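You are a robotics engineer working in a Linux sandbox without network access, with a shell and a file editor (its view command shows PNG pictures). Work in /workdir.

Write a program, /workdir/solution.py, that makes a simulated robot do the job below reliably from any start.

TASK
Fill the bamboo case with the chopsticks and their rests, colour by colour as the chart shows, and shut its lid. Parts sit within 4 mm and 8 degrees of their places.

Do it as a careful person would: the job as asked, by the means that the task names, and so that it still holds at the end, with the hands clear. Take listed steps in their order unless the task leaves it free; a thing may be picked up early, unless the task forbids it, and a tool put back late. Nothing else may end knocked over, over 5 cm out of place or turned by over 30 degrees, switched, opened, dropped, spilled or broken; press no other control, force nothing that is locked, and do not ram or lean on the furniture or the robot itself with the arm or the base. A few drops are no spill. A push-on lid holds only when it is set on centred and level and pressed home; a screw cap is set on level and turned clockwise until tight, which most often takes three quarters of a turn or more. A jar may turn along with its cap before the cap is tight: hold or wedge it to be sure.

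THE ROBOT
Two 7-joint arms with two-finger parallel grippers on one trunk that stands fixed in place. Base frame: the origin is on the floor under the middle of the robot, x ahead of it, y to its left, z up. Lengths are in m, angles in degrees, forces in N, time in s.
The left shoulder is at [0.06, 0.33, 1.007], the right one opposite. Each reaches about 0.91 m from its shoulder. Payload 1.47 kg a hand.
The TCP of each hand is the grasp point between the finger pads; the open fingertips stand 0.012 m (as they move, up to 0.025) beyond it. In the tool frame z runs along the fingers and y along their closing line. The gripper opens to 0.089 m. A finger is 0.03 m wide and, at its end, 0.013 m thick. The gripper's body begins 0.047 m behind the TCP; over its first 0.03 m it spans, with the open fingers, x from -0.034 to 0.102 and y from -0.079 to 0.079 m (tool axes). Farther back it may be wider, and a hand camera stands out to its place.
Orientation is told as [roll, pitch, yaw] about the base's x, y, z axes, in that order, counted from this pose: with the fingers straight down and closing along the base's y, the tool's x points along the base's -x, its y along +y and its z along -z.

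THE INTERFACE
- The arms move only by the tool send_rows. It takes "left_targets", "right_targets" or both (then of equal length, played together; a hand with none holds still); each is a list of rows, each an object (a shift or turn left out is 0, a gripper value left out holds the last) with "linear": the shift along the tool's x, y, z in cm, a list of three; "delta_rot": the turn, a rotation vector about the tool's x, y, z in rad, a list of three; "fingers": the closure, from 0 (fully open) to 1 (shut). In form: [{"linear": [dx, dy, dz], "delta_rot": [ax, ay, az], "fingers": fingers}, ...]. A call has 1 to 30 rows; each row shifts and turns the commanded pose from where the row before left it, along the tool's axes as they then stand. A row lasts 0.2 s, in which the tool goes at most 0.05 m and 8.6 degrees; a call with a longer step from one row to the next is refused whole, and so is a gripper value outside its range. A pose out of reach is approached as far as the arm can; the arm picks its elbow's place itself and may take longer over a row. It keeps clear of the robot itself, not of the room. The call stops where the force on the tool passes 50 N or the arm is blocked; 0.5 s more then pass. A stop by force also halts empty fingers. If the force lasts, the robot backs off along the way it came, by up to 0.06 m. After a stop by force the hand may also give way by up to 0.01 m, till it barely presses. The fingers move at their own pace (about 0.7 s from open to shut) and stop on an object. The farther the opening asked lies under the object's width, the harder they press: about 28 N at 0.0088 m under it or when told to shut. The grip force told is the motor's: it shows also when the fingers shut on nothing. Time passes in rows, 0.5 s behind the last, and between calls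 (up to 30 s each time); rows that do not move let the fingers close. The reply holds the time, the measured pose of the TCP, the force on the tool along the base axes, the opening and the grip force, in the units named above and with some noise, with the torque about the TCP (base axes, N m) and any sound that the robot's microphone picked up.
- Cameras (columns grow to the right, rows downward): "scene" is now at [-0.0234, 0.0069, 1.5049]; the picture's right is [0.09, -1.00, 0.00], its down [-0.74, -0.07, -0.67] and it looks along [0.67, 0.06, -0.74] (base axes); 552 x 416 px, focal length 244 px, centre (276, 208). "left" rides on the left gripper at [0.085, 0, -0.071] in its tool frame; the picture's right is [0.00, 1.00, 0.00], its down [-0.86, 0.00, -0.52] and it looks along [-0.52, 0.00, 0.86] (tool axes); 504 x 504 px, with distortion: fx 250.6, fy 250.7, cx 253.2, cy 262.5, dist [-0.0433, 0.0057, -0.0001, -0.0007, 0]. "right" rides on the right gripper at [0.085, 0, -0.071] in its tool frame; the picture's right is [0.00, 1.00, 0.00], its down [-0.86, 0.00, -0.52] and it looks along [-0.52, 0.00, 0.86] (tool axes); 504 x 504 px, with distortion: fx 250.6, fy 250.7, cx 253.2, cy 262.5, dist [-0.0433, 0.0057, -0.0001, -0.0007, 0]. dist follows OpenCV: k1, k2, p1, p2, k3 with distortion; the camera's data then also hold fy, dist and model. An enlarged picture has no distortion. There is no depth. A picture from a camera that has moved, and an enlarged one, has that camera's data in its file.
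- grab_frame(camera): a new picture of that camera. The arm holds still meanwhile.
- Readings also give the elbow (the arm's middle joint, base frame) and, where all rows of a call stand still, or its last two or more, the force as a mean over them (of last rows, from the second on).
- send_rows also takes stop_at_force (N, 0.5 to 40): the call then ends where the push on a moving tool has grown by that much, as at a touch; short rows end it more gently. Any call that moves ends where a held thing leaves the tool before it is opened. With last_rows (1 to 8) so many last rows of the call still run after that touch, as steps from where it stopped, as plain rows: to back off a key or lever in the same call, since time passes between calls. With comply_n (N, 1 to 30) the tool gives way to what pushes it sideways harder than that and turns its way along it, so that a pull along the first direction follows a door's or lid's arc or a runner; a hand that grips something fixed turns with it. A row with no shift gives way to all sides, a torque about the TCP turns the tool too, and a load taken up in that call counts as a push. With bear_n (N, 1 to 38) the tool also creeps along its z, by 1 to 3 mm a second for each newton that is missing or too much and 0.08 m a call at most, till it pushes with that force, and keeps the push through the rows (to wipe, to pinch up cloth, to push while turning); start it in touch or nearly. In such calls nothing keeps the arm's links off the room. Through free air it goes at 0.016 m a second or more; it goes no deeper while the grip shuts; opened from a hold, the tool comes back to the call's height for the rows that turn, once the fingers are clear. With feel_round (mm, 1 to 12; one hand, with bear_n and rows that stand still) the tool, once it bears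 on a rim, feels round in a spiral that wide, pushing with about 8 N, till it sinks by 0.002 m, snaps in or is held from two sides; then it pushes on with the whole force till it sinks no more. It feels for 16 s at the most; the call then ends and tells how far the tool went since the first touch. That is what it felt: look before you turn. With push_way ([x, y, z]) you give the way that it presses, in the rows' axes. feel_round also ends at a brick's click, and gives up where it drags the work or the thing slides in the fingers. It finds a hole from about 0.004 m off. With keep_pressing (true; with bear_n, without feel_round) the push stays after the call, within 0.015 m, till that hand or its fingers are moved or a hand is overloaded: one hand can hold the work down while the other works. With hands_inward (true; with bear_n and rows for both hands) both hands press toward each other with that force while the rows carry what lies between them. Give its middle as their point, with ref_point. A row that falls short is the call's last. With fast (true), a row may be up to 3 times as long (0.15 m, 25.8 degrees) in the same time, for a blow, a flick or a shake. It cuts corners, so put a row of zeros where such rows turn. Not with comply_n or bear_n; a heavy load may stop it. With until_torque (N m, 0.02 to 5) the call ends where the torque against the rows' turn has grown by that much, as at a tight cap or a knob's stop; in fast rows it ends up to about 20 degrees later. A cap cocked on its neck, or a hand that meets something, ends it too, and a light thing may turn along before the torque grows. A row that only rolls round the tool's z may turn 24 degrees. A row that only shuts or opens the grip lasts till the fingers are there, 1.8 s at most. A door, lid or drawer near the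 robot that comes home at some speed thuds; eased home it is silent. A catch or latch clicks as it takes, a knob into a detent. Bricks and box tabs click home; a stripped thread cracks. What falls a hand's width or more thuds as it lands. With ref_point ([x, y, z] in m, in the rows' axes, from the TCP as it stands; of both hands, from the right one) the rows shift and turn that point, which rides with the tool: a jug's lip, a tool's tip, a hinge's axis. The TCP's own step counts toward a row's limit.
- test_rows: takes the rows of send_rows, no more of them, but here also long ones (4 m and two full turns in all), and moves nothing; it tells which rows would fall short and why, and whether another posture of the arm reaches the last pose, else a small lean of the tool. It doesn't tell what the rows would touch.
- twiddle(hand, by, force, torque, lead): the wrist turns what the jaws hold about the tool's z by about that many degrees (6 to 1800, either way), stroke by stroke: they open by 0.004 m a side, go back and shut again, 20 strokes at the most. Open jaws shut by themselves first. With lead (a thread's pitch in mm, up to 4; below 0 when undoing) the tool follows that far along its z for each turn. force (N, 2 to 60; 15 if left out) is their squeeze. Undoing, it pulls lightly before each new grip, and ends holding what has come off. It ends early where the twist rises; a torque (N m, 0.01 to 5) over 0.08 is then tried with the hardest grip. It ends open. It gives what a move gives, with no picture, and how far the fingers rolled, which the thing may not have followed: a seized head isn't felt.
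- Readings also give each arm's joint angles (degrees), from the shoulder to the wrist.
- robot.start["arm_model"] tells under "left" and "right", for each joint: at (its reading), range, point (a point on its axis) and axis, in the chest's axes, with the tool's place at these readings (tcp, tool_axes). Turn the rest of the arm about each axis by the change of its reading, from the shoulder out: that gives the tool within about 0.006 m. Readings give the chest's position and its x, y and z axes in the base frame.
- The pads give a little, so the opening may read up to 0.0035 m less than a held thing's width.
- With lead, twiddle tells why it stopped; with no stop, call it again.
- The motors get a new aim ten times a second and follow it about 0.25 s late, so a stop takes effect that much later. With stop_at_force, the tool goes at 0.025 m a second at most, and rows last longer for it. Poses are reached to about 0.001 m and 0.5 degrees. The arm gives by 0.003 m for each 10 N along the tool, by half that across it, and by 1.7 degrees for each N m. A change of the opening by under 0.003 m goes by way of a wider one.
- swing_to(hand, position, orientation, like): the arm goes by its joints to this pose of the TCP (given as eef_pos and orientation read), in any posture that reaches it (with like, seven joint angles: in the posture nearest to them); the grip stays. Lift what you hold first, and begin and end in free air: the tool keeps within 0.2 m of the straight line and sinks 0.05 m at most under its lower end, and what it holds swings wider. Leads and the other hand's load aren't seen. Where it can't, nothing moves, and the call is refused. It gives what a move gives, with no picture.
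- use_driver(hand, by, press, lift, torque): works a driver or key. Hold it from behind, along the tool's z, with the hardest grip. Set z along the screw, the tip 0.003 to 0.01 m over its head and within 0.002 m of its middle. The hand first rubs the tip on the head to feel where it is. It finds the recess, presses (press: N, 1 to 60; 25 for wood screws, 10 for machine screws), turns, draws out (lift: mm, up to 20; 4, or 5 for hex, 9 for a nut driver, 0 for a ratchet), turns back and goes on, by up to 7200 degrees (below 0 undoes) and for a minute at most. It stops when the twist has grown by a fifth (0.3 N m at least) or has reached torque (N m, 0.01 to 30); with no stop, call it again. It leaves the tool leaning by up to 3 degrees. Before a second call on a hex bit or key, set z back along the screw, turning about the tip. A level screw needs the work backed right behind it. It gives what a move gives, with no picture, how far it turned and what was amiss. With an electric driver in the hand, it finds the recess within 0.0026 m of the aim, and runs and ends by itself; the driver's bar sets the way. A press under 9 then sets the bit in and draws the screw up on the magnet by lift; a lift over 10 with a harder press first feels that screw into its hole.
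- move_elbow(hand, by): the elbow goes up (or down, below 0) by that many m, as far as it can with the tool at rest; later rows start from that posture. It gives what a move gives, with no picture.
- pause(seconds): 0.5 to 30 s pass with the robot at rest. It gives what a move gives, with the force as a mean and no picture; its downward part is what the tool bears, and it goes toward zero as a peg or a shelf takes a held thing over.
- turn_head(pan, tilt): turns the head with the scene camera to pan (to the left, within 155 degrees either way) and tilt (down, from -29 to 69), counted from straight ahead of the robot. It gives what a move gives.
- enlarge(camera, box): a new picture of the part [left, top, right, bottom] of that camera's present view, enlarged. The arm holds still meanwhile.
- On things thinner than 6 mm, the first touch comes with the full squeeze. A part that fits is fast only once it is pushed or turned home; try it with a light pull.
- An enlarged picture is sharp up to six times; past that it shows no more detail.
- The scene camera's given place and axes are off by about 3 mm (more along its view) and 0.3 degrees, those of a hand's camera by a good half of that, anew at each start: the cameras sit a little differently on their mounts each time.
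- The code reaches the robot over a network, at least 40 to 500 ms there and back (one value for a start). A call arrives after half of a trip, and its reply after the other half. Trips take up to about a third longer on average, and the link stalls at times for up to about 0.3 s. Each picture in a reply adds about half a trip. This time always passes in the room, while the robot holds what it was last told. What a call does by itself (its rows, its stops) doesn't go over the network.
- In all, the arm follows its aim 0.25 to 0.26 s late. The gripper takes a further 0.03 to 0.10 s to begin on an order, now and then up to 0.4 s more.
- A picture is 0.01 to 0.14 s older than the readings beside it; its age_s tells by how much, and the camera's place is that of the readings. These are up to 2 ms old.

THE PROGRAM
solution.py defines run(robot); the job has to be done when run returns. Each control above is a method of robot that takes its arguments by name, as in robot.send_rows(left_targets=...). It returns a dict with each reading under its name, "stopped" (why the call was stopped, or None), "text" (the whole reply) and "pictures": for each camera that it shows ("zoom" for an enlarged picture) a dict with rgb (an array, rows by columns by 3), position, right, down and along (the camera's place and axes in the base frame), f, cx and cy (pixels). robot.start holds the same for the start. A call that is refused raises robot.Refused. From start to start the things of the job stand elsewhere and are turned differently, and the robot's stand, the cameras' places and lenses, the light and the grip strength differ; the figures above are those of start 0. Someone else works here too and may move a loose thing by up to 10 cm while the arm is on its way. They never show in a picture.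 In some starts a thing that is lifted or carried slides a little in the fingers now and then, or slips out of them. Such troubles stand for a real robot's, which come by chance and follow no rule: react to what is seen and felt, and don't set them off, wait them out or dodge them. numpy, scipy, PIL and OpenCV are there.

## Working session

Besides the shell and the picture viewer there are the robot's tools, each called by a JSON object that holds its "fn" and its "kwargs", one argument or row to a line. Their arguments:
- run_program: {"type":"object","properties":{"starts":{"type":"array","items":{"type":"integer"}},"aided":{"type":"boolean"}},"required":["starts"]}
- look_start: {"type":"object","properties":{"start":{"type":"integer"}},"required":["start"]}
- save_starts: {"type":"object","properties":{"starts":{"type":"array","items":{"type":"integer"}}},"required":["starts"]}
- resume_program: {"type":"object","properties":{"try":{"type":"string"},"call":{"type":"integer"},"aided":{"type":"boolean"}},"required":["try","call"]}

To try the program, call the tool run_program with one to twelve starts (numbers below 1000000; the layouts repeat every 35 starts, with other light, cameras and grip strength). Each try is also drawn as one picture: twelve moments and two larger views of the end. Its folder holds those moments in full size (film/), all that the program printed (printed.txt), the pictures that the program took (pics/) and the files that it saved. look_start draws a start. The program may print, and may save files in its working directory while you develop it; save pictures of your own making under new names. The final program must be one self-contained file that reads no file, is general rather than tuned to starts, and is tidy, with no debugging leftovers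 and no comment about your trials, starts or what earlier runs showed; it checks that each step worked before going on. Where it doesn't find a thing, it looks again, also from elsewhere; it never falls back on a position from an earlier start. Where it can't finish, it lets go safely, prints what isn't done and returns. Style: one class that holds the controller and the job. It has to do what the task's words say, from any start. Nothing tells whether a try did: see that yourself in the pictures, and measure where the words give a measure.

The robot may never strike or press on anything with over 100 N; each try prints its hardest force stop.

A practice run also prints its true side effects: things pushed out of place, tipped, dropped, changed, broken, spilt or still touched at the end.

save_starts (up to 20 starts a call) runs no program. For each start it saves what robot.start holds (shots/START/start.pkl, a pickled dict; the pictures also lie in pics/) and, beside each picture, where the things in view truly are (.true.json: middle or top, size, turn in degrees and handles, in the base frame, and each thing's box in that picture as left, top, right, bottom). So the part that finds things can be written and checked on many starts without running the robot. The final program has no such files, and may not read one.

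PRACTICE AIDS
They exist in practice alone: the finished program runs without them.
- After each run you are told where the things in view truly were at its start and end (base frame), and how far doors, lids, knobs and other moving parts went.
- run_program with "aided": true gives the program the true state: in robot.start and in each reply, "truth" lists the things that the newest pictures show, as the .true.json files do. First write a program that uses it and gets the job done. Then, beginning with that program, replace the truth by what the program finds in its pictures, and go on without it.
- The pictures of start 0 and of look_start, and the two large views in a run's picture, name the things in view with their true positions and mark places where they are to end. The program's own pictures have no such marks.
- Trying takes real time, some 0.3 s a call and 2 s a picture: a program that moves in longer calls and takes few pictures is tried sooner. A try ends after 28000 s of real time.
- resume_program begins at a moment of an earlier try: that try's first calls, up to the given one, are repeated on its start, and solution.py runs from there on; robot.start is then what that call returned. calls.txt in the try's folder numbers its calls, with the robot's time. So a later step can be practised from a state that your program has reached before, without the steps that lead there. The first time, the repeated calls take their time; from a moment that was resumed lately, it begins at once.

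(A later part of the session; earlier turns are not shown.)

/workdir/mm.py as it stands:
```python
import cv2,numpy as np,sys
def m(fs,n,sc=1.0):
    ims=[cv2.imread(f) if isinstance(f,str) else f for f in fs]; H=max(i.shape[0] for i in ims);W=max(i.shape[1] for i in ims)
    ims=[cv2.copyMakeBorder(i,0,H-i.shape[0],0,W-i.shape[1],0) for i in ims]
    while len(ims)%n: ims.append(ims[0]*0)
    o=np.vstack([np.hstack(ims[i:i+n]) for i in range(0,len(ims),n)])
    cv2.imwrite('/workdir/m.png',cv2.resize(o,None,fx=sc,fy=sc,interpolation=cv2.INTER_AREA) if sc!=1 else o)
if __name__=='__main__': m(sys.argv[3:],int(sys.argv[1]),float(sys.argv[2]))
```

```bash
cd /workdir && ls runs | tail -15; grep -n "" runs/025_*1129*/log.txt | tail -60 | cut -c1-220
```

```text
023_start1118
024_start2001
024_start2002
025_start1120
025_start1121
025_start1122
025_start1123
025_start1124
025_start1125
025_start1126
025_start1127
025_start1128
025_start1129
025_start1130
025_start1131
743:      guess red chopstick [0.762 0.212 0.778] 0.15 1
744:  MIRAGE red chopstick [0.69220022 0.2198261  0.74471464]
745:      guess red chopstick [0.711 0.477 0.759] 0.04 2
746:      guess red chopstick [0.665 0.476 0.757] 0.14 2
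747:      guess red chopstick [0.676 0.477 0.759] 0.11 2
748:      guess red chopstick [0.743 0.478 0.759] 0.04 2
749:      guess red chopstick [0.692 0.22  0.745] 0.53 1
750:      guess red chopstick [0.653 0.091 0.743] -0.05 1
751:      guess red chopstick [0.692 0.216 0.758] 0.04 1
752:      guess red chopstick [0.613 0.086 0.768] 0.12 1
753:      guess red chopstick [0.618 0.149 0.758] -0.35 0
754:      guess red chopstick [ 0.547 -0.013  0.758] 0.08 0
755:      guess red chopstick [ 0.554 -0.037  0.758] 0.05 0
756:      guess red chopstick [0.579 0.154 0.758] -0.35 0
757:  CLOSER
758:      #112
759:      #113
760:      guess red chopstick [0.753 0.229 0.776] -0.17 1
761:      guess red chopstick [0.698 0.192 0.766] 0.23 1
762:      guess red chopstick [0.765 0.221 0.758] -0.16 1
763:      guess red chopstick [0.76  0.216 0.743] -0.16 1
764:      guess red chopstick [0.71  0.199 0.768] 0.10 1
765:      guess red chopstick [0.702 0.197 0.768] 0.21 1
766:      guess red chopstick [0.696 0.197 0.763] 0.24 1
767:      guess red chopstick [0.763 0.213 0.778] -0.13 1
768:  MIRAGE red chopstick [0.69220022 0.2198261  0.74471464]
769:    swung [-10.6, 8.9, -7.0, 88.2, 1.0, 83.1, -17.4] 0.004 None
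770:      #114
771:      #115
772:      guess red chopstick [0.616 0.147 0.755] -0.12 2
773:      guess red chopstick [0.567 0.016 0.762] 0.17 1
774:      guess red chopstick [ 0.548 -0.029  0.768] 0.21 2
775:      guess red chopstick [0.614 0.146 0.756] -0.13 2
776:      guess red chopstick [0.612 0.142 0.743] 0.06 2
777:      guess red chopstick [0.614 0.147 0.756] -0.12 2
778:      guess red chopstick [0.545 0.106 0.767] 0.05 2
779:      guess red chopstick [ 0.546 -0.022  0.752] 0.18 2
780:      guess red chopstick [0.614 0.146 0.756] -0.10 2
781:      guess red chopstick [ 0.553 -0.013  0.751] 0.18 1
782:      guess red chopstick [ 0.555 -0.019  0.738] 0.20 2
783:      guess red chopstick [0.597 0.148 0.76 ] -0.15 2
784:    swung [-37.5, -24.3, -2.4, 127.3, -1.1, 76.9, -39.5] -0.000 None
785:    swung [-3.8, 9.1, -14.1, 88.1, 1.9, 83.1, -17.9] 0.001 None
786:      #116
787:      #117
788:      guess red chopstick [0.709 0.059 0.741] -0.09 2
789:      guess red chopstick [0.698 0.213 0.767] -0.02 2
790:      guess red chopstick [0.599 0.124 0.756] 0.05 2
791:      guess red chopstick [0.717 0.044 0.755] -0.10 2
792:      guess red chopstick [0.712 0.06  0.752] -0.11 2
793:      guess red chopstick [0.713 0.079 0.765] 0.07 2
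794:      guess red chopstick [0.718 0.052 0.757] 0.07 2
795:      guess red chopstick [0.697 0.032 0.765] 0.20 2
796:      guess red chopstick [0.531 0.153 0.763] 0.13 2
797:      guess red chopstick [ 0.547 -0.013  0.758] 0.08 0
798:      guess red chopstick [ 0.554 -0.037  0.758] 0.05 0
799:      guess red chopstick [0.579 0.149 0.765] -0.13 2
800:TROUBLE FILL FAILED
801:NOT DONE FILL FAILED
802:END 3037
```

```bash
cd /workdir && grep -v "guess\|  #\|swung\|  case " runs/025_start1129/log.txt | sed -n 18,110p | cut -c1-200; ls runs/025_start1129; cat dev_f.py
```

```text
  known yellow rest [0.499 0.48  0.748] 0 TRUE-est [-0.6  0.   0.3] yaw -0.8 tilt 0 z [0.74, 0.757]
  known green rest [ 0.428 -0.099  0.75 ] 0 TRUE-est [-0.7  0.5 -1.5] yaw 0.2 tilt 0 z [0.74, 0.757]
  known blue rest [0.428 0.551 0.748] 0 TRUE-est [-0.7  0.8  0.3] yaw 0.2 tilt 0 z [0.74, 0.757]
  known black chopstick [0.65  0.021 0.759] 0 TRUE-est [ 0.   0.3 -0.7] yaw -0.3 tilt 0 z [0.754, 0.761]
  known black chopstick [0.65  0.505 0.758] 0 TRUE-est [-0.5 -0.3  0.2] yaw -0.3 tilt 0 z [0.754, 0.761]
  known black rest [ 0.483 -0.052  0.749] 0 TRUE-est [ 0.1 -0.4 -1.1] yaw 1.3 tilt 0 z [0.74, 0.757]
red chopstick 0.084 left cost 1.9 (0, -0.025) pitch -10 rolls 0 14 direct clock 107.9 493 droop 0.001
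    examine red chopstick 1.00 1.00 0 [0.4 0.5 0.3] [-0.   0.2  0. ] TRUE-est [ 0.1 -0.2 -1.4] yaw -0.3 tilt 0 z [0.754, 0.761]
    creep [ 0.5 -0.1 -0.4] [1.0, 0.0, -0.7] False
    gripped 0.0057 of 0.0054 [-0.2, -0.3, 0.8]
    lifted 0.0057 [-0.2, 0.5, 0.0]
    INJECTED at 12 [0.665 0.019 0.828] []
    SLIPPED
  SEARCH [('red', 'chopstick')] [0.665  0.0194 0.8283]
    REGAIN CASE
    lid 120.0 0.93
    lid 120.0 0.93
red chopstick 0.084 left cost 1.7 (180, 0.0) pitch 0 rolls 0 14 direct clock 527.2 1249 droop -0.003
    examine red chopstick 0.97 1.00 0 [ 0.7 -0.5  1. ] [-0.   0.1 -0. ] TRUE-est [-0.8  0.1 -0.8] yaw -0.3 tilt 0 z [0.754, 0.761]
    creep [-0.3  0.1 -0.1] [0.4, 0.6, -0.6] False
    gripped 0.0059 of 0.0060 [-0.4, -0.3, 0.1]
    lifted 0.0059 [-0.5, 0.3, 0.4]
    INJECTED at 16 [0.669 0.282 0.861] ['heard: thud']
    SLIPPED
  SEARCH [('red', 'chopstick'), ('red', 'chopstick')] [0.6688 0.2808 0.8605]
  known red chopstick [0.682 0.331 0.768] 0 TRUE-est [ 0.4  0.4 -0.3] yaw 0.0 tilt 90 z [0.762, 0.774]
    REGAIN CASE
    lid 120.0 0.94
    lid 120.0 0.91
  CLOSER
    ROLL red 0 tilt 1 [0.46 0.58 0.64 0.58] [ 0.1  -0.62] True TRUE-est [ 0.4 -0.   0. ] yaw 0.1 tilt 90 z [0.762, 0.774]
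red chopstick 0.084 left cost 2.1 (180, -0.025) pitch -10 rolls 10 14 direct clock 937.0 1903 droop 0.003
    examine red chopstick 0.97 1.00 0 [ 0.3 -0.  -0.2] [-0.   0.2  0. ] TRUE-est [ 0.1 -0.   0.2] yaw 0.0 tilt 90 z [0.762, 0.774]
    creep [ 0.2 -0.1 -0.2] [0.2, 0.2, -0.9] False
    gripped 0.0057 of 0.0054 [0.1, 0.6, 0.5]
    lifted 0.0057 [-0.2, -0.3, -0.4]
    creep [-0.7  0.4 -0.3] [-0.3, -0.5, 0.6] False
    lowered [-0.3  0.4 -0.2] [0.6, -0.5, 0.8] False
    examine red chopstick 1.00 1.00 0 [-0.1  0.1  0.3] [-0.   0.5  0.2] TRUE-est [-0.3 -0.3 -0. ] yaw -0.0 tilt 81 z [0.754, 0.762]
  SEARCH [('red', 'chopstick')] [0.7122 0.2207 0.8661]
    REGAIN CASE
    lid 120.0 0.93
    lid 120.0 0.93
  SEATED
  SEARCH [('red', 'chopstick')] [0.5972132  0.25761475 0.73965731]
    REGAIN CASE
    lid 120.0 0.93
    lid 120.0 0.93
  CLOSER
  MIRAGE red chopstick [0.60878143 0.14727005 0.76350122]
  CLOSER
  MIRAGE red chopstick [0.69220022 0.2198261  0.74471464]
  CLOSER
  MIRAGE red chopstick [0.69220022 0.2198261  0.74471464]
TROUBLE FILL FAILED
NOT DONE FILL FAILED
END 3037
calls.txt
dump.pkl
film
film.png
log.txt
pics
printed.txt
solution.py


import time, traceback, pickle
_DUMP = open('dump.pkl', 'wb')
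T0 = time.time()
_LOG = open('log.txt', 'w')
def log(*a):
    print(*a, file=_LOG, flush=True)

def sound(r):
    return [l for l in r['text'].split('\n') if 'heard' in l.lower()]

class Dev(CasePacker):
    things = []
    count = 0
    def snap(self, camera):
        r = self.robot.grab_frame(camera=camera)
        t = r.get('truth') or []
        self.things = t['things'] if isinstance(t, dict) else t
        p = self.picture(camera, r["pictures"][camera])
        pickle.dump(dict(n=self.count, camera=camera, eye=p.eye, hand=p.hand, case=self.case, table=self.table, mounts=dict(self.mounts), lid=self.lid_angle,
                         parts=[(q.kind, q.colour, q.pose, q.roll, q.in_hand if self.held.get(camera) is q else None) for q in self.parts], things=self.things), _DUMP); _DUMP.flush()
        log('      #%d' % self.count); self.count += 1
        return p
    def err(self, part, pose):
        name = part.colour + (' chopstick' if part.kind == 'chopstick' else ' chopstick rest')
        c = [t for t in self.things if t['name'] == name]
        if not c: return ''
        t = min(c, key=lambda t: np.linalg.norm(np.array(t['centre']) - pose[0]))
        y = np.degrees(np.arctan2(pose[1][1, 0], pose[1][0, 0]))
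        return 'TRUE-est %s yaw %.1f tilt %s z %s' % (np.round(1000 * (np.array(t['centre']) - pose[0]) @ level_axes(pose[1][:, 0]), 1), (t['yaw'] - y + 90) % 180 - 90, t['tilt'], t['foot_top_z'])


class Faulty(Dev):
    armed = False
    def put(self, plan):
        if not hasattr(self, 'rng'):
            self.rng = np.random.default_rng(int(1e6 * self.case[0][0]) % 100000); self.begin = self.rng.choice([0, 0, 5]); self.hit = set()
        self.armed = (self.dropped < 3 and plan.part.number not in self.hit and sum(bool(s.part) for s in self.slots) >= self.begin
                      and self.rng.random() < (0.8 if plan.part.kind == 'rest' else 0.3))
        if self.armed: self.hit.add(plan.part.number)
        return super().put(plan)
    dropped = 0
    def fill(self, slot):
        super().fill(slot)
        if not slot.part: raise RuntimeError('FILL FAILED')
        if self.dropped >= 3:
            self.inspect()
            log('RECOVERED', sum(bool(s.part) for s in self.slots), 'of', self.slots.index(slot) + 1)
            raise RuntimeError('ENOUGH')
    def move(self, hand, path, step=0.04, opening=None, touch=None):
        if not (self.armed and self.held[hand]):
            return super().move(hand, path, step, opening, touch)
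        self.armed = False; self.dropped += 1
        rows = self.rows(self.aim[hand], path, step, 8.0)
        k = int(self.rng.integers(len(rows)))
        rows[k]['fingers'] = 0.6
        rows = rows[:k + 3]
        for first in range(-(-len(rows) % 30), len(rows), 30):
            self.reading = self.robot.send_rows(**{hand + "_targets": rows[max(first, 0):first + 30]})
        log('    INJECTED at', k, np.round(self.pose(hand)[0], 3), sound(self.reading))
        self.set_fingers(hand, 0.0)
        self.aim[hand] = self.pose(hand)
        self.reading['stopped'] = 'the held thing left the tool'
        return False

def run(robot):
    np.set_printoptions(suppress=True, linewidth=250)
    try:
        Faulty(robot).do_job()
    except Exception:
        log(traceback.format_exc())
    log('END %.0f' % (time.time() - T0))
```

```bash
cd /workdir && grep -v "  #\|swung\|  case " runs/025_start1130/log.txt | tail -75 | cut -c1-200
```

```text
green chopstick -0.008 left cost 3.3 (180, 0.0) pitch 0 rolls 0 14 direct clock 553.8 1001 droop 0.000
    examine green chopstick 0.98 0.97 0 [-0.1  0.1  0.6] [-0.   0.4  0.1] TRUE-est [ 0.3 -0.5 -0.3] yaw 0.2 tilt 0 z [0.754, 0.761]
    creep [0.4 0.2 0.4] [0.4, -0.4, 0.2] False
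    gripped 0.0061 of 0.0060 [-0.6, -0.9, 0.2]
    lifted 0.0061 [-0.3, 0.0, 0.0]
    creep [ 0.5 -0.8  0.1] [-0.3, -0.5, 0.2] False
    lowered [ 0.7  0.4 -0.2] [-0.1, 0.0, -0.5] False
    examine green chopstick 0.96 1.00 0 [0.8 0.1 0. ] [ 0.   0.2 -0. ] TRUE-est [ 0.3 -0.2  0.3] yaw -0.0 tilt 0 z [0.754, 0.761]
  SEATED
green rest 0.000 right cost 2.8 (180, 0.0) pitch -20 rolls 0 4 direct clock 599.4 1052 droop 0.003
    examine green rest 0.96 1.00 0 [0.7 0.3 0.4] [ 0.  -0.  -0.2] TRUE-est [-0.6 -0.8 -0.6] yaw 0.4 tilt 0 z [0.74, 0.757]
    creep [-0.  -0.3 -0.2] [-0.7, 0.5, 0.5] False
    gripped 0.0157 of 0.0160 [-0.3, -0.7, 0.1]
    lifted 0.0157 [-0.6, -0.5, 0.2]
    INJECTED at 15 [0.635 0.132 0.824] []
    SLIPPED
  SEARCH [('green', 'rest')] [0.6348 0.1314 0.8241]
      guess green rest [0.611 0.074 0.753] 0.90 1
  known green rest [0.611 0.074 0.753] 0 TRUE-est [-0.5 -1.7 -0. ] yaw -0.5 tilt 0 z [0.745, 0.762]
  CLOSER
      guess green rest [0.612 0.073 0.754] 0.98 2
    ROLL green 0 tilt 0 [1.44 1.23 1.13 1.19] [ 0.71 -0.51] True TRUE-est [-0.2 -1.  -0.8] yaw 0.5 tilt 0 z [0.745, 0.762]
  CLOSER
      guess green rest [0.612 0.074 0.753] 0.99 1
  CLOSER
      guess green rest [0.612 0.073 0.754] 1.00 2
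    ROLL green 0 tilt 0 [1.37 1.18 1.12 1.24] [-0.71  0.5 ] True TRUE-est [ 0.1  0.9 -0.8] yaw 0.7 tilt 0 z [0.745, 0.762]
  ROOM None
  SEARCH [('green', 'rest')] [ 0.33   -0.5597  1.0468]
    REGAIN CASE
    lid 120.0 0.96
    lid 120.0 0.95
      guess green rest [0.612 0.073 0.754] 0.44 0
      guess green rest [ 0.66  -0.025  0.754] 0.08 0
      guess green rest [ 0.66  -0.069  0.754] 0.08 0
      guess green rest [0.612 0.073 0.754] 0.44 0
      guess green rest [ 0.66  -0.025  0.754] 0.08 0
      guess green rest [ 0.66  -0.069  0.754] 0.08 0
      guess green rest [ 0.661 -0.055  0.753] 0.14 2
      guess green rest [ 0.615 -0.036  0.766] 0.15 2
      guess green rest [ 0.609 -0.056  0.753] 0.15 2
      guess green rest [ 0.66  -0.034  0.764] 0.14 2
      guess green rest [ 0.644 -0.039  0.771] 0.16 2
      guess green rest [ 0.609 -0.026  0.753] 0.15 2
      guess green rest [0.612 0.073 0.754] 0.44 0
      guess green rest [ 0.661 -0.024  0.754] 0.11 2
      guess green rest [ 0.659 -0.065  0.754] 0.16 2
      guess green rest [ 0.609 -0.023  0.753] 0.14 2
      guess green rest [ 0.661 -0.025  0.753] 0.16 2
      guess green rest [ 0.633 -0.045  0.762] 0.69 2
      guess green rest [0.612 0.073 0.754] 0.67 2
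      guess green rest [0.612 0.073 0.754] 0.67 2
      guess green rest [ 0.661 -0.025  0.753] 0.16 2
      guess green rest [ 0.609 -0.023  0.753] 0.14 2
      guess green rest [ 0.66  -0.067  0.753] 0.16 2
      guess green rest [0.612 0.073 0.754] 0.67 2
      guess green rest [ 0.645 -0.024  0.77 ] 0.17 2
      guess green rest [ 0.66  -0.067  0.754] 0.15 2
  CLOSER
      guess green rest [0.612 0.073 0.753] 0.72 1
      guess green rest [0.612 0.098 0.754] 0.18 1
      guess green rest [0.62  0.095 0.754] 0.05 1
      guess green rest [0.612 0.073 0.753] 0.72 1
  known green rest [0.612 0.073 0.753] 0 TRUE-est [-0.2 -1.3  0.2] yaw 0.9 tilt 0 z [0.745, 0.762]
  CLOSER
      guess green rest [0.612 0.073 0.754] 0.73 2
      guess green rest [0.614 0.096 0.758] 0.15 2
      guess green rest [0.618 0.095 0.754] 0.11 2
      guess green rest [0.612 0.073 0.754] 0.73 2
      guess green rest [0.612 0.073 0.754] 0.73 2
    ROLL green 0 tilt 0 [1.36 1.23 1.07 1.15] [ 0.71 -0.5 ] True TRUE-est [-0.2 -1.  -0.9] yaw 0.7 tilt 0 z [0.745, 0.762]
  ROOM None
TROUBLE FILL FAILED
NOT DONE FILL FAILED
END 1362
```

```bash
cd /workdir && ls runs/025_start1130/pics | tail -12; ls runs/025_start1130/film; cat t_rec.py; cat replay.py; cat offline.py
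```

```text
516_left.json
516_left.png
519_left.json
519_left.png
522_left.json
522_left.png
526_left.json
526_left.png
530_left.json
530_left.png
534_left.json
534_left.png
00_0s.png
01_26s.png
02_66s.png
03_93s.png
04_163s.png
05_206s.png
06_289s.png
07_361s.png
08_499s.png
09_618s.png
10_765s.png
11_845s.png
# find (close views) and plan for each drop
from drops import *
E=list(events(sys.argv[1])); sel=list(map(int,sys.argv[2:]))
def setup(e):
    j,t,n=fallen(e); j=state(e.run,e.ns[0]); m=make(int(e.run.split('start')[1]))
    j.slots=m.slots; j.fixtures=m.fixtures
    for q in j.parts:
        for sl in j.slots:
            if q.pose and sl.kind==q.kind and not sl.part and np.linalg.norm(j.seat(sl)[0]-q.pose[0])<1e-4: sl.part=q
    for q in m.parts:
        if all(np.linalg.norm(o.pose[0]-q.pose[0])>0.01 for o in j.parts if o.pose):
            if q.kind=='rest': j.vacated.append(q.pose[0])
            else:
                p,R=q.pose; j.racked.append((p,R))
    part=[p for p in j.parts if (p.kind,p.colour)==(e.kind,e.colour) and not p.pose][0]; part.shaken=True
    return j,t,part
if __name__=='__main__':
  for i,e in enumerate(E):
    if (sel and i not in sel) or (sys.argv[1]=='023' and i in (5,26)): continue
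    j,t,part=setup(e); c=np.array(t['centre'])
    P=[shot(j,e.run,n) for n in e.ns[:6]]; t0=time.time()
    s=j.spot_part(part,P[:2],np.array([j.far_edge-0.3,j.case[0][1]]),np.array([0.3,0.55]),0.5)
    first='%.2f d=%.0f'%(s,1000*np.linalg.norm(part.pose[0]-c)) if s else 'NONE'
    P=sorted([p for p in P if j.in_sight(p,c[None]+0.008*UP)[0]],key=lambda p:np.linalg.norm(p.eye-c))[:3]
    s=j.spot_part(part,P,c,0.04,0.55); t1=time.time()
    if not s: print(i,e.colour,e.kind,first,'LOST'); continue
    p,R=part.pose; slot=[s for s in j.slots if not s.part and (s.kind,s.colour)==(e.kind,e.colour)][0]; seat=j.seat(slot)
    plan=j.plan_next(part,seat)
    print(i,e.colour,e.kind,first,'| %.2f'%s,np.round(1000*(c-p)@level_axes(R[:,0]),1),'tilt %.0f'%np.degrees(np.arccos(R[2,2])),t['tilt'],'|',
      '%s cost %.1f %s pitch %.0f roll %d %s'%(plan.hand,plan.cost,plan.grip.name,np.degrees(np.arcsin(plan.grip.pose[1][0,2])),plan.pick.roll,'direct' if plan.seat is seat else 'stop') if plan else 'NO PLAN','%.0fs %.0fs'%(t1-t0,time.time()-t1),flush=True)
from offline import *
import mm,re
_C={}
def num(f): return int(f.split('/')[-1].split('_')[0])
def frames(run):
    if run not in _C:
        D=[];f=open(f'/workdir/runs/{run}/dump.pkl','rb')
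        while True:
            try: D.append(pickle.load(f))
            except EOFError: break
        fs=[x[:-4] for x in sorted(glob.glob(f'/workdir/runs/{run}/pics/*_[lr]*.png'),key=num) if '/000_' not in x]
        k=0
        for d in D:
            while k<len(fs) and np.linalg.norm(np.array(json.load(open(fs[k]+'.json'))['position'])-d['eye'])>3e-4: k+=1
            d['file']=fs[k] if k<len(fs) else None; k+=1
        _C[run]=D
    return _C[run]
def state(run,n):
    d=frames(run)[n]; j=make(int(run.split('start')[1])); j.case,j.table,j.mounts,j.lid_angle=d['case'],d['table'],dict(d['mounts']),d['lid']; j.home=j.case[0]; j.far_edge=j.case[0][0]+0.25
    j.parts=[Record(number=i,kind=k,colour=c,pose=p,roll=r,shaken=False,in_hand=h,mirages=[],failures=Counter()) for i,(k,c,p,r,h) in enumerate(d['parts'])]
    return j
def shot(j,run,n):
    d=frames(run)[n]; x=json.load(open(d['file']+'.json')); x['rgb']=cv2.imread(d['file']+'.png')[:,:,::-1]
    p=j.picture(d['camera'],x); p.hand=d['hand']; return p
def true_pose(run,n,kind,colour,near):
    name=colour+(' chopstick' if kind=='chopstick' else ' chopstick rest')
    c=[t for t in frames(run)[n]['things'] if t['name']==name]
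    return min(c,key=lambda t:np.linalg.norm(np.array(t['centre'])-near)) if c else None
def panos(j,run):
    fs=[x[:-4] for x in sorted(glob.glob(f'/workdir/runs/{run}/pics/*.png'),key=num) if '/000_' not in x]; out=[]
    def rd(f): x=json.load(open(f+'.json')); x['rgb']=cv2.imread(f+'.png')[:,:,::-1]; return x
    for i,f in enumerate(fs):
        if f.endswith('scene') and i+1<len(fs) and fs[i+1].endswith('zoom'):
            D={'scene':rd(f)}; k=i+1
            while k<len(fs) and fs[k].endswith('zoom'): D['tile%d'%k]=rd(fs[k]); k+=1
            yield pano(j,D)
import sys,pickle,json,time,types,glob,numpy as np
np.set_printoptions(suppress=True,linewidth=200,precision=2)
def log(*a): pass
def sound(r): return []
exec(''.join(open(f).read() for f in sorted(glob.glob('/workdir/src/*.py'))))
class Rob: pass
def truth(s):
    T={}
    for c in ['scene','left','right']:
        for t in json.load(open(f'/workdir/shots/{s%35}/pics/000_{c}.true.json'))['things']: T[(t['name'],tuple(t['centre']))]=t
    return [t for t in T.values() if 'yaw' in t and 'lid' not in t['name']]
def make(s):
    r=Rob(); r.start=pickle.load(open(f'/workdir/shots/{s%35}/start.pkl','rb')); j=CasePacker(r); j.table=0.74; j.parts=[]
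    for t in truth(s):
        c=np.array(t['centre']); R=turn('z',t['yaw'])
        if 'case' in t['name']: j.case=(np.array([c[0],c[1],0.74]),R)
        elif t['name'].split()[0] in COLOURS:
            kind='rest' if t['name'].endswith('rest') else 'chopstick'; c[2]=0.7485 if kind=='rest' else 0.758
            j.parts.append(Record(number=len(j.parts),kind=kind,colour=t['name'].split()[0],pose=(c,R),roll=0,shaken=False,mirages=[],failures=Counter()))
            if kind=='chopstick':
                for e in (-1,1): j.fixtures.append(j.balls(c+line((e*RACK_RAIL,-0.014,0.003),(e*RACK_RAIL,0.014,0.003),0.004)@R.T,0.003))
    j.slots=[Record(kind=k,colour=c,v=(2-r)*ROW_PITCH+sd*(1 if r<4 else -1)*PAIR_HALF,part=None) for r,c in enumerate(COLOURS) for k,sd in (('chopstick',1),('chopstick',-1),('rest',0))]
    j.home=j.case[0]; return j
def yaw(R): return np.degrees(np.arctan2(R[1,0],R[0,0]))
def pic(j,name,d):
    p=j.picture(name.split('_')[0] if name[0] in 'lr' else 'scene',d); p.hand=d.get('hand'); return p
def pano(j,D):
    w=D['scene']; canvas=cv2.resize(np.float32(w['rgb']),None,fx=3,fy=3,interpolation=cv2.INTER_CUBIC); base=canvas.copy()
    for k in D:
        if not k.startswith('tile'): continue
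        z=D[k]; sc=3*w['f']/z['f']; sh=[3*w[c]-sc*(z[c]-0.5)-0.5 for c in('cx','cy')]
        l,t=int(sh[0])+2,int(sh[1])+2; r,b=l+548,t+412
        sharp=cv2.warpAffine(np.float32(z['rgb']),np.column_stack([sc*np.eye(2),sh]),(r,b),flags=cv2.INTER_CUBIC,borderMode=cv2.BORDER_REPLICATE)[t:,l:]
        reg=canvas[t:b,l:r]; reg[:]=sharp*np.median((reg+1)/(sharp.clip(0)+1))
    return j.picture('scene',{**w,'rgb':canvas.clip(0,255),**{k:3*w[k] for k in('f','cx','cy')}})
def overlay(j,p,outline,pose,size=360,pad=12,radius=0.0015):
    E=j.edges(p,outline,pose,radius); P,g,m=E.points,E.gradient,E.miss
    if not len(P): return np.zeros((size,size,3),np.uint8)
    u=j.project(p,P); c=(u.min(0)+u.max(0))/2; sc=size/((u.max(0)-u.min(0)).max()+2*pad)
    im=cv2.warpAffine(p.rgb.astype(np.uint8)[:,:,::-1],np.column_stack([sc*np.eye(2),size/2-sc*(c-0.5)-0.5]),(size,size),flags=cv2.INTER_CUBIC)
    for q,e,gg in zip((u-c)*sc+size/2-0.5,m,g):
        ok=abs(e)<max(0.0008*np.linalg.norm(gg),1.0)
        cv2.circle(im,tuple(np.round(q*16).astype(int)),18,(255,255,0) if ok else (255,0,255),-1,cv2.LINE_AA,4)
    return im
CasePacker.err=lambda *a:''
```

View /workdir/runs/025_start1130/film.png

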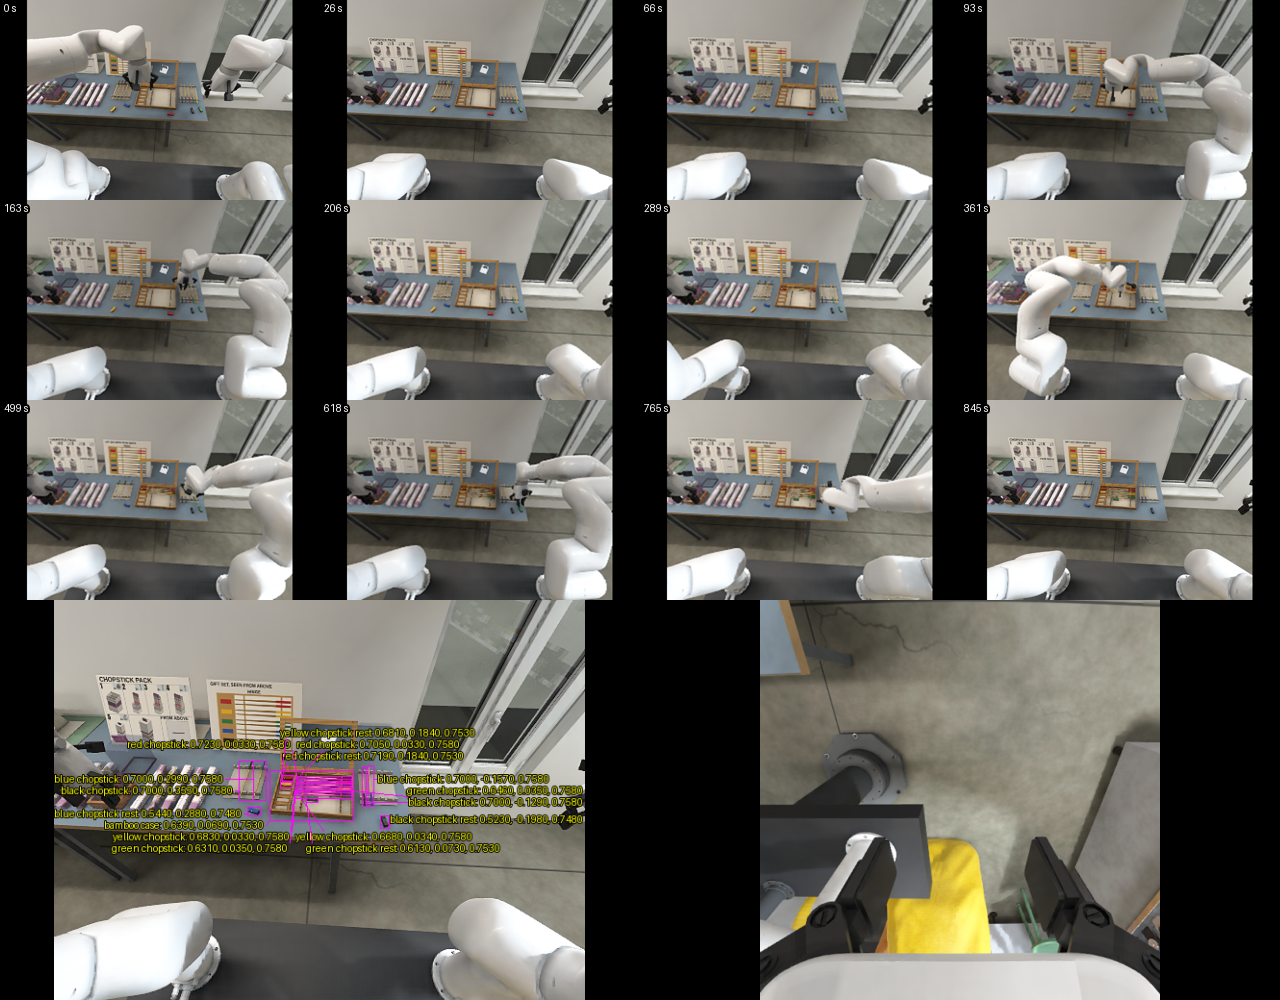

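```bash
cd /workdir && cat drops.py && python drops.py 025 2>&1 | tail -40
```

```text
from replay import *
import re
def events(tag):
    for f in sorted(glob.glob(f'runs/{tag}_start*/log.txt')):
        run=f.split('/')[1]; L=[l.rstrip() for l in open(f)]; n=-1; cur=None
        for i,l in enumerate(L):
            m=re.match(r'      #(\d+)',l)
            if m: n=int(m.group(1))
            if re.match(r'(red|yellow|green|blue|black) ',l): cur=l.split()
            if 'SLIPPED' in l:
                k=i; ns=[]
                while k<len(L) and not re.match(r'(red|yellow|green|blue|black) ',L[k]):
                    m=re.match(r'      #(\d+)',L[k])
                    if m: ns.append(int(m.group(1)))
                    k+=1
                yield Record(run=run,colour=cur[0],kind=cur[1],before=n,ns=ns,line=i,nxt=L[k] if k<len(L) else '')
def fallen(e):
    D=frames(e.run); name=e.colour+(' chopstick' if e.kind=='chopstick' else ' chopstick rest')
    j=state(e.run,e.ns[0]); known=[p.pose[0] for p in j.parts if p.pose and (p.kind,p.colour)==(e.kind,e.colour)]
    for n in e.ns:
        for t in D[n]['things']:
            if t['name']==name and all(np.linalg.norm(np.array(t['centre'])-k)>0.005 for k in known): return j,t,n
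    return j,None,None
if __name__=='__main__':
    for i,e in enumerate(events(sys.argv[1])):
        j,t,n=fallen(e)
        print(i,e.run[-4:],e.colour,e.kind,e.ns[0],len(e.ns),'line',e.line,*([np.round(1000*j.to_case(t['centre'])),'yaw',round((t['yaw']-yaw(j.case[1])+180)%360-180),'tilt',t['tilt'],t['foot_top_z']] if t else []),'|',' '.join(e.nxt.split()[:2]))
    print(t)
0 1120 red rest 24 5 line 96 [-138.   87.   28.] yaw 124 tilt 137 [0.745, 0.789] | red rest
1 1120 yellow chopstick 64 5 line 228 [-44.  47.  24.] yaw -12 tilt 33 [0.744, 0.782] | yellow chopstick
2 1120 yellow rest 76 5 line 266 [-179. -122.    9.] yaw -95 tilt 90 [0.74, 0.756] | yellow rest
3 1121 red chopstick 21 5 line 108 [287. 111.  25.] yaw -35 tilt 91 [0.761, 0.769] | red chopstick
4 1121 green chopstick 53 5 line 212 [223.  79.  26.] yaw 0 tilt 46 [0.756, 0.776] | green chopstick
5 1121 green rest 75 7 line 288 [-121.   -8.   18.] yaw -35 tilt 90 [0.75, 0.766] | green rest
6 1122 red rest 24 5 line 99 [ 199. -111.    9.] yaw 93 tilt 0 [0.74, 0.757] | red rest
7 1122 yellow chopstick 36 5 line 140 [323. 108.  18.] yaw -60 tilt 7 [0.74, 0.774] | yellow chopstick
8 1122 yellow chopstick 48 5 line 178 [25. 31. 22.] yaw 0 tilt 56 [0.752, 0.77] | yellow chopstick
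9 1123 red chopstick 16 5 line 109 [-97.  97.  28.] yaw -3 tilt 45 [0.761, 0.776] | red chopstick
10 1123 yellow rest 48 5 line 216 [-256.  -20.    8.] yaw 59 tilt 0 [0.74, 0.757] | yellow rest
11 1123 green rest 74 5 line 299 [237. -79.   8.] yaw -2 tilt 180 [0.74, 0.757] | green rest
12 1124 red rest 26 5 line 123 [-121.   83.   26.] yaw -89 tilt 90 [0.745, 0.784] | red rest
13 1124 yellow chopstick 55 15 line 222 [-161.  -13.    4.] yaw 92 tilt 90 [0.738, 0.748] | yellow chopstick
14 1124 green rest 92 5 line 344 [ 21. -38.  14.] yaw -73 tilt 0 [0.745, 0.762] | green rest
15 1125 yellow rest 39 5 line 145 [-172.  310.    8.] yaw -122 tilt 0 [0.74, 0.757] | yellow rest
16 1125 green rest 61 5 line 214 [ -72. -263.    8.] yaw -110 tilt 0 [0.74, 0.757] | green rest
17 1125 blue chopstick 80 5 line 279 [ -7. 283.  25.] yaw 2 tilt 47 [0.76, 0.771] | blue chopstick
18 1126 yellow rest 39 15 line 147 [-173.  -63.    9.] yaw -124 tilt 0 [0.74, 0.757] | yellow rest
19 1126 green rest 71 5 line 246 [188. -97.   9.] yaw 136 tilt 90 [0.74, 0.756] | green rest
20 1126 blue chopstick 99 5 line 327 [-80. -11.  31.] yaw 96 tilt 0 [0.765, 0.774] | blue chopstick
21 1127 yellow rest 44 5 line 159 [-130.   36.   25.] yaw -180 tilt 39 [0.744, 0.785] | yellow rest
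22 1127 green rest 71 5 line 248 [178. -84.   8.] yaw 148 tilt 0 [0.74, 0.757] | green rest
23 1127 blue rest 93 5 line 319 [-111.  -28.   21.] yaw 63 tilt 88 [0.745, 0.777] | blue rest
24 1128 blue rest 93 5 line 345 [-223.  217.    9.] yaw -89 tilt 0 [0.74, 0.757] | blue rest
25 1128 black chopstick 105 5 line 390 [  72. -129.   27.] yaw -89 tilt 9 [0.745, 0.788] | black chopstick
26 1128 black rest 122 5 line 444 [ -95. -219.    9.] yaw 177 tilt 0 [0.74, 0.757] | black rest
27 1129 red chopstick 14 22 line 83 [ 991.  107. -737.] yaw -5 tilt 45 [-0.003, 0.009] | red chopstick
28 1129 red chopstick 38 25 line 245 [-81.  78.  28.] yaw -4 tilt 90 [0.762, 0.774] | red chopstick
29 1130 yellow rest 41 5 line 168 [-302. -147.    8.] yaw 73 tilt 0 [0.74, 0.757] | yellow rest
30 1130 green chopstick 53 5 line 205 [265.  67.  26.] yaw -68 tilt 90 [0.762, 0.771] | green chopstick
31 1130 green rest 70 25 line 260 [ -3. -26.  13.] yaw -1 tilt 0 [0.745, 0.762] | 
32 1131 yellow rest 39 5 line 168 [-388.  -42.    9.] yaw 110 tilt 0 [0.74, 0.757] | yellow rest
33 1131 green chopstick 51 5 line 204 [-64.  46.  28.] yaw 0 tilt 1 [0.761, 0.773] | green chopstick
34 1131 green rest 68 5 line 260 [ 184. -139.    9.] yaw 101 tilt 0 [0.74, 0.757] | green rest
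{'name': 'green chopstick rest', 'centre': [0.501, -0.176, 0.748], 'size': [0.044, 0.016, 0.017], 'yaw': 26.0, 'tilt': 0, 'foot_top_z': [0.74, 0.757]}
```

```bash
cd /workdir && awk '{l=length($0); if(l>120)a++; if(l>125)e++; if(l>130)b++; if(l>135)d++; if(l>140)c++} END{print a,e,b,d,c}' solution.py; awk 'length($0)>130{print FILENAME":"NR": "$0}' solution.py; cat ed.py; python -m pyflakes solution.py 2>&1 | head
```

```text
82 54 26 13 8
solution.py:154:         self.parts = [Record(number=number, kind=kind, colour=colour, pose=None, roll=0, shaken=False, in_hand=None, mirages=[], failures=Counter())
solution.py:329:         corners = p + np.array([(x, y * (opening / 2 + 0.010), fingertip(opening)) for x in (-0.0145, 0.0145) for y in (-1, 1)]) @ R.T
solution.py:523:             grips = [self.side_grip(*way, 0.02) for way in product(sides, range(-45, 46, 15), (0.0, -0.012, 0.012, -0.022, 0.022))]
solution.py:526:             grips += [self.end_grip(*way) for way in product((90, -90), (0, -15, 15, -30, 30, -45, 45), (0.0, -0.005, 0.005, -0.01, 0.01))]
solution.py:640:             poses = [self.backed(self.hand_pose(pose, grip), distance) for pose in (part.pose, drop.pose) for distance in (0, 0.06)]
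solution.py:650:             floor = [self.from_case([u, slot.v, FLOOR + REST_HALF[2]]) for slot in empty if slot.kind == "rest" for u in (0.0, 0.06)]
solution.py:717:                         for side in sorted((-1, 1), key=lambda side: -side * R[2, 1])] + [(-0.05, 0, -0.03), (0.04, 0, -0.04), (0, 0, -0.06)]:
solution.py:922:                 way.cost = max(arm.strain for arm in arms) + (slant / 50) ** 2 + (skew / 60) ** 2 + (last_skew / 40) ** 2 + (0.18 - radius) / 0.06
solution.py:1135:         local, tangents, outward, half = (np.vstack([np.broadcast_to(piece[i], piece[0].shape) for piece in pieces]) for i in (0, 1, 2, 4))
solution.py:1161:             ridge = np.max([drop(picture.like[key], 1.5, half) - drop(picture.like[key], 1.5, -half) for key in ("wood", "shaft")], 0).clip(0) / 2
solution.py:1205:         good = np.concatenate([abs(edges.miss) < np.maximum(0.001 * np.linalg.norm(edges.gradient, axis=1), 1.0) for edges in found])
solution.py:1256:                 self.case = self.fit([picture], self.case_outline, self.case, (0.03, 0.03, 0 if self.table else 0.03, 0, 0, 0.1), radii)
solution.py:1291:         samples = {colour: np.concatenate([self.sample(picture.like[colour], self.project(picture, points[None]))[0] for picture in pictures])
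solution.py:1308:             dark, light = (self.sample(image, border - outward) - self.sample(image, border + outward) for image in (picture.like["black"], picture.light))
solution.py:1318:         likeness = np.array([self.sample(picture.like[part.colour], self.project(picture, points)).max(0) for picture in pictures])
solution.py:1332:         leeway = (0.01, 0.01, 0.005 * depth, 0, 0.05 * depth, 0.1) if part.kind == "chopstick" else (0.01, 0.01, 0.0005, 0, 0, 0.3)
solution.py:1401:         """Seeks a part round a place, but neither on the chart nor where another part lies. Gives how well it is borne out, or 0."""
solution.py:1466:                 best = score[spot], (order, eye + (wall[spot] - eye) * (self.table + CHART_MIDDLE - eye[2]) / (wall[spot][2] - eye[2]))
solution.py:1479:                     np.linalg.norm(spot.eye - other.eye) + (0.003 if varied else -0.0005) * angle_between(spot.pose[1], other.pose[1])
solution.py:1492:         return self.panorama([(x + ahead, y + side, self.table + height) for ahead, height in ((-0.25, 0), (0.35, 0.2)) for side in (-0.45, 0.45)])
solution.py:1543:         board = np.stack(np.broadcast_arrays(x, y + np.arange(-0.34, 0.45, 0.03)[:, None], self.table + np.arange(0, 0.28, 0.03)), -1)
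solution.py:1566:             return sum(self.snugness(picture, lambda eye: self.rest_outline(part.colour, roll), part.pose) for picture in pictures)
solution.py:1570:         hand = max(HANDS, key=lambda hand: np.ptp([0] + [slant(spot) for spot in spots[hand]]) - np.linalg.norm(self.shoulder[hand] - p))
solution.py:1640:         self.fixtures += [self.balls(part.pose[0] + rails @ part.pose[1].T, 0.003) for part in self.parts if part.pose and self.is_racked(part)]
solution.py:1652:         return abs(middle[:2]).max() < 0.003 * slack and aside < stray * slack and high < (0.0045 if slot.kind == "chopstick" else 0.003)
solution.py:1720:             if slot.part and not borne_out(slot, pictures) and not borne_out(slot, self.views(slot.part.pose[0], 0.19, 3) or pictures):
def sub(f,a,b):
    f='/workdir/src/'+[x for x in __import__('os').listdir('/workdir/src') if x.startswith(f)][0]
    s=open(f).read(); assert s.count(a)==1,(f,a,s.count(a)); open(f,'w').write(s.replace(a,b))
def cut(f,start,end,new):
    f='/workdir/src/'+[x for x in __import__('os').listdir('/workdir/src') if x.startswith(f)][0]
    s=open(f).read(); assert s.count(start)==1,(f,start); i=s.index(start); k=s.index(end,i+1) if end else len(s)
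    open(f,'w').write(s[:i]+new+s[k:])
python3.13: No module named pyflakes
```

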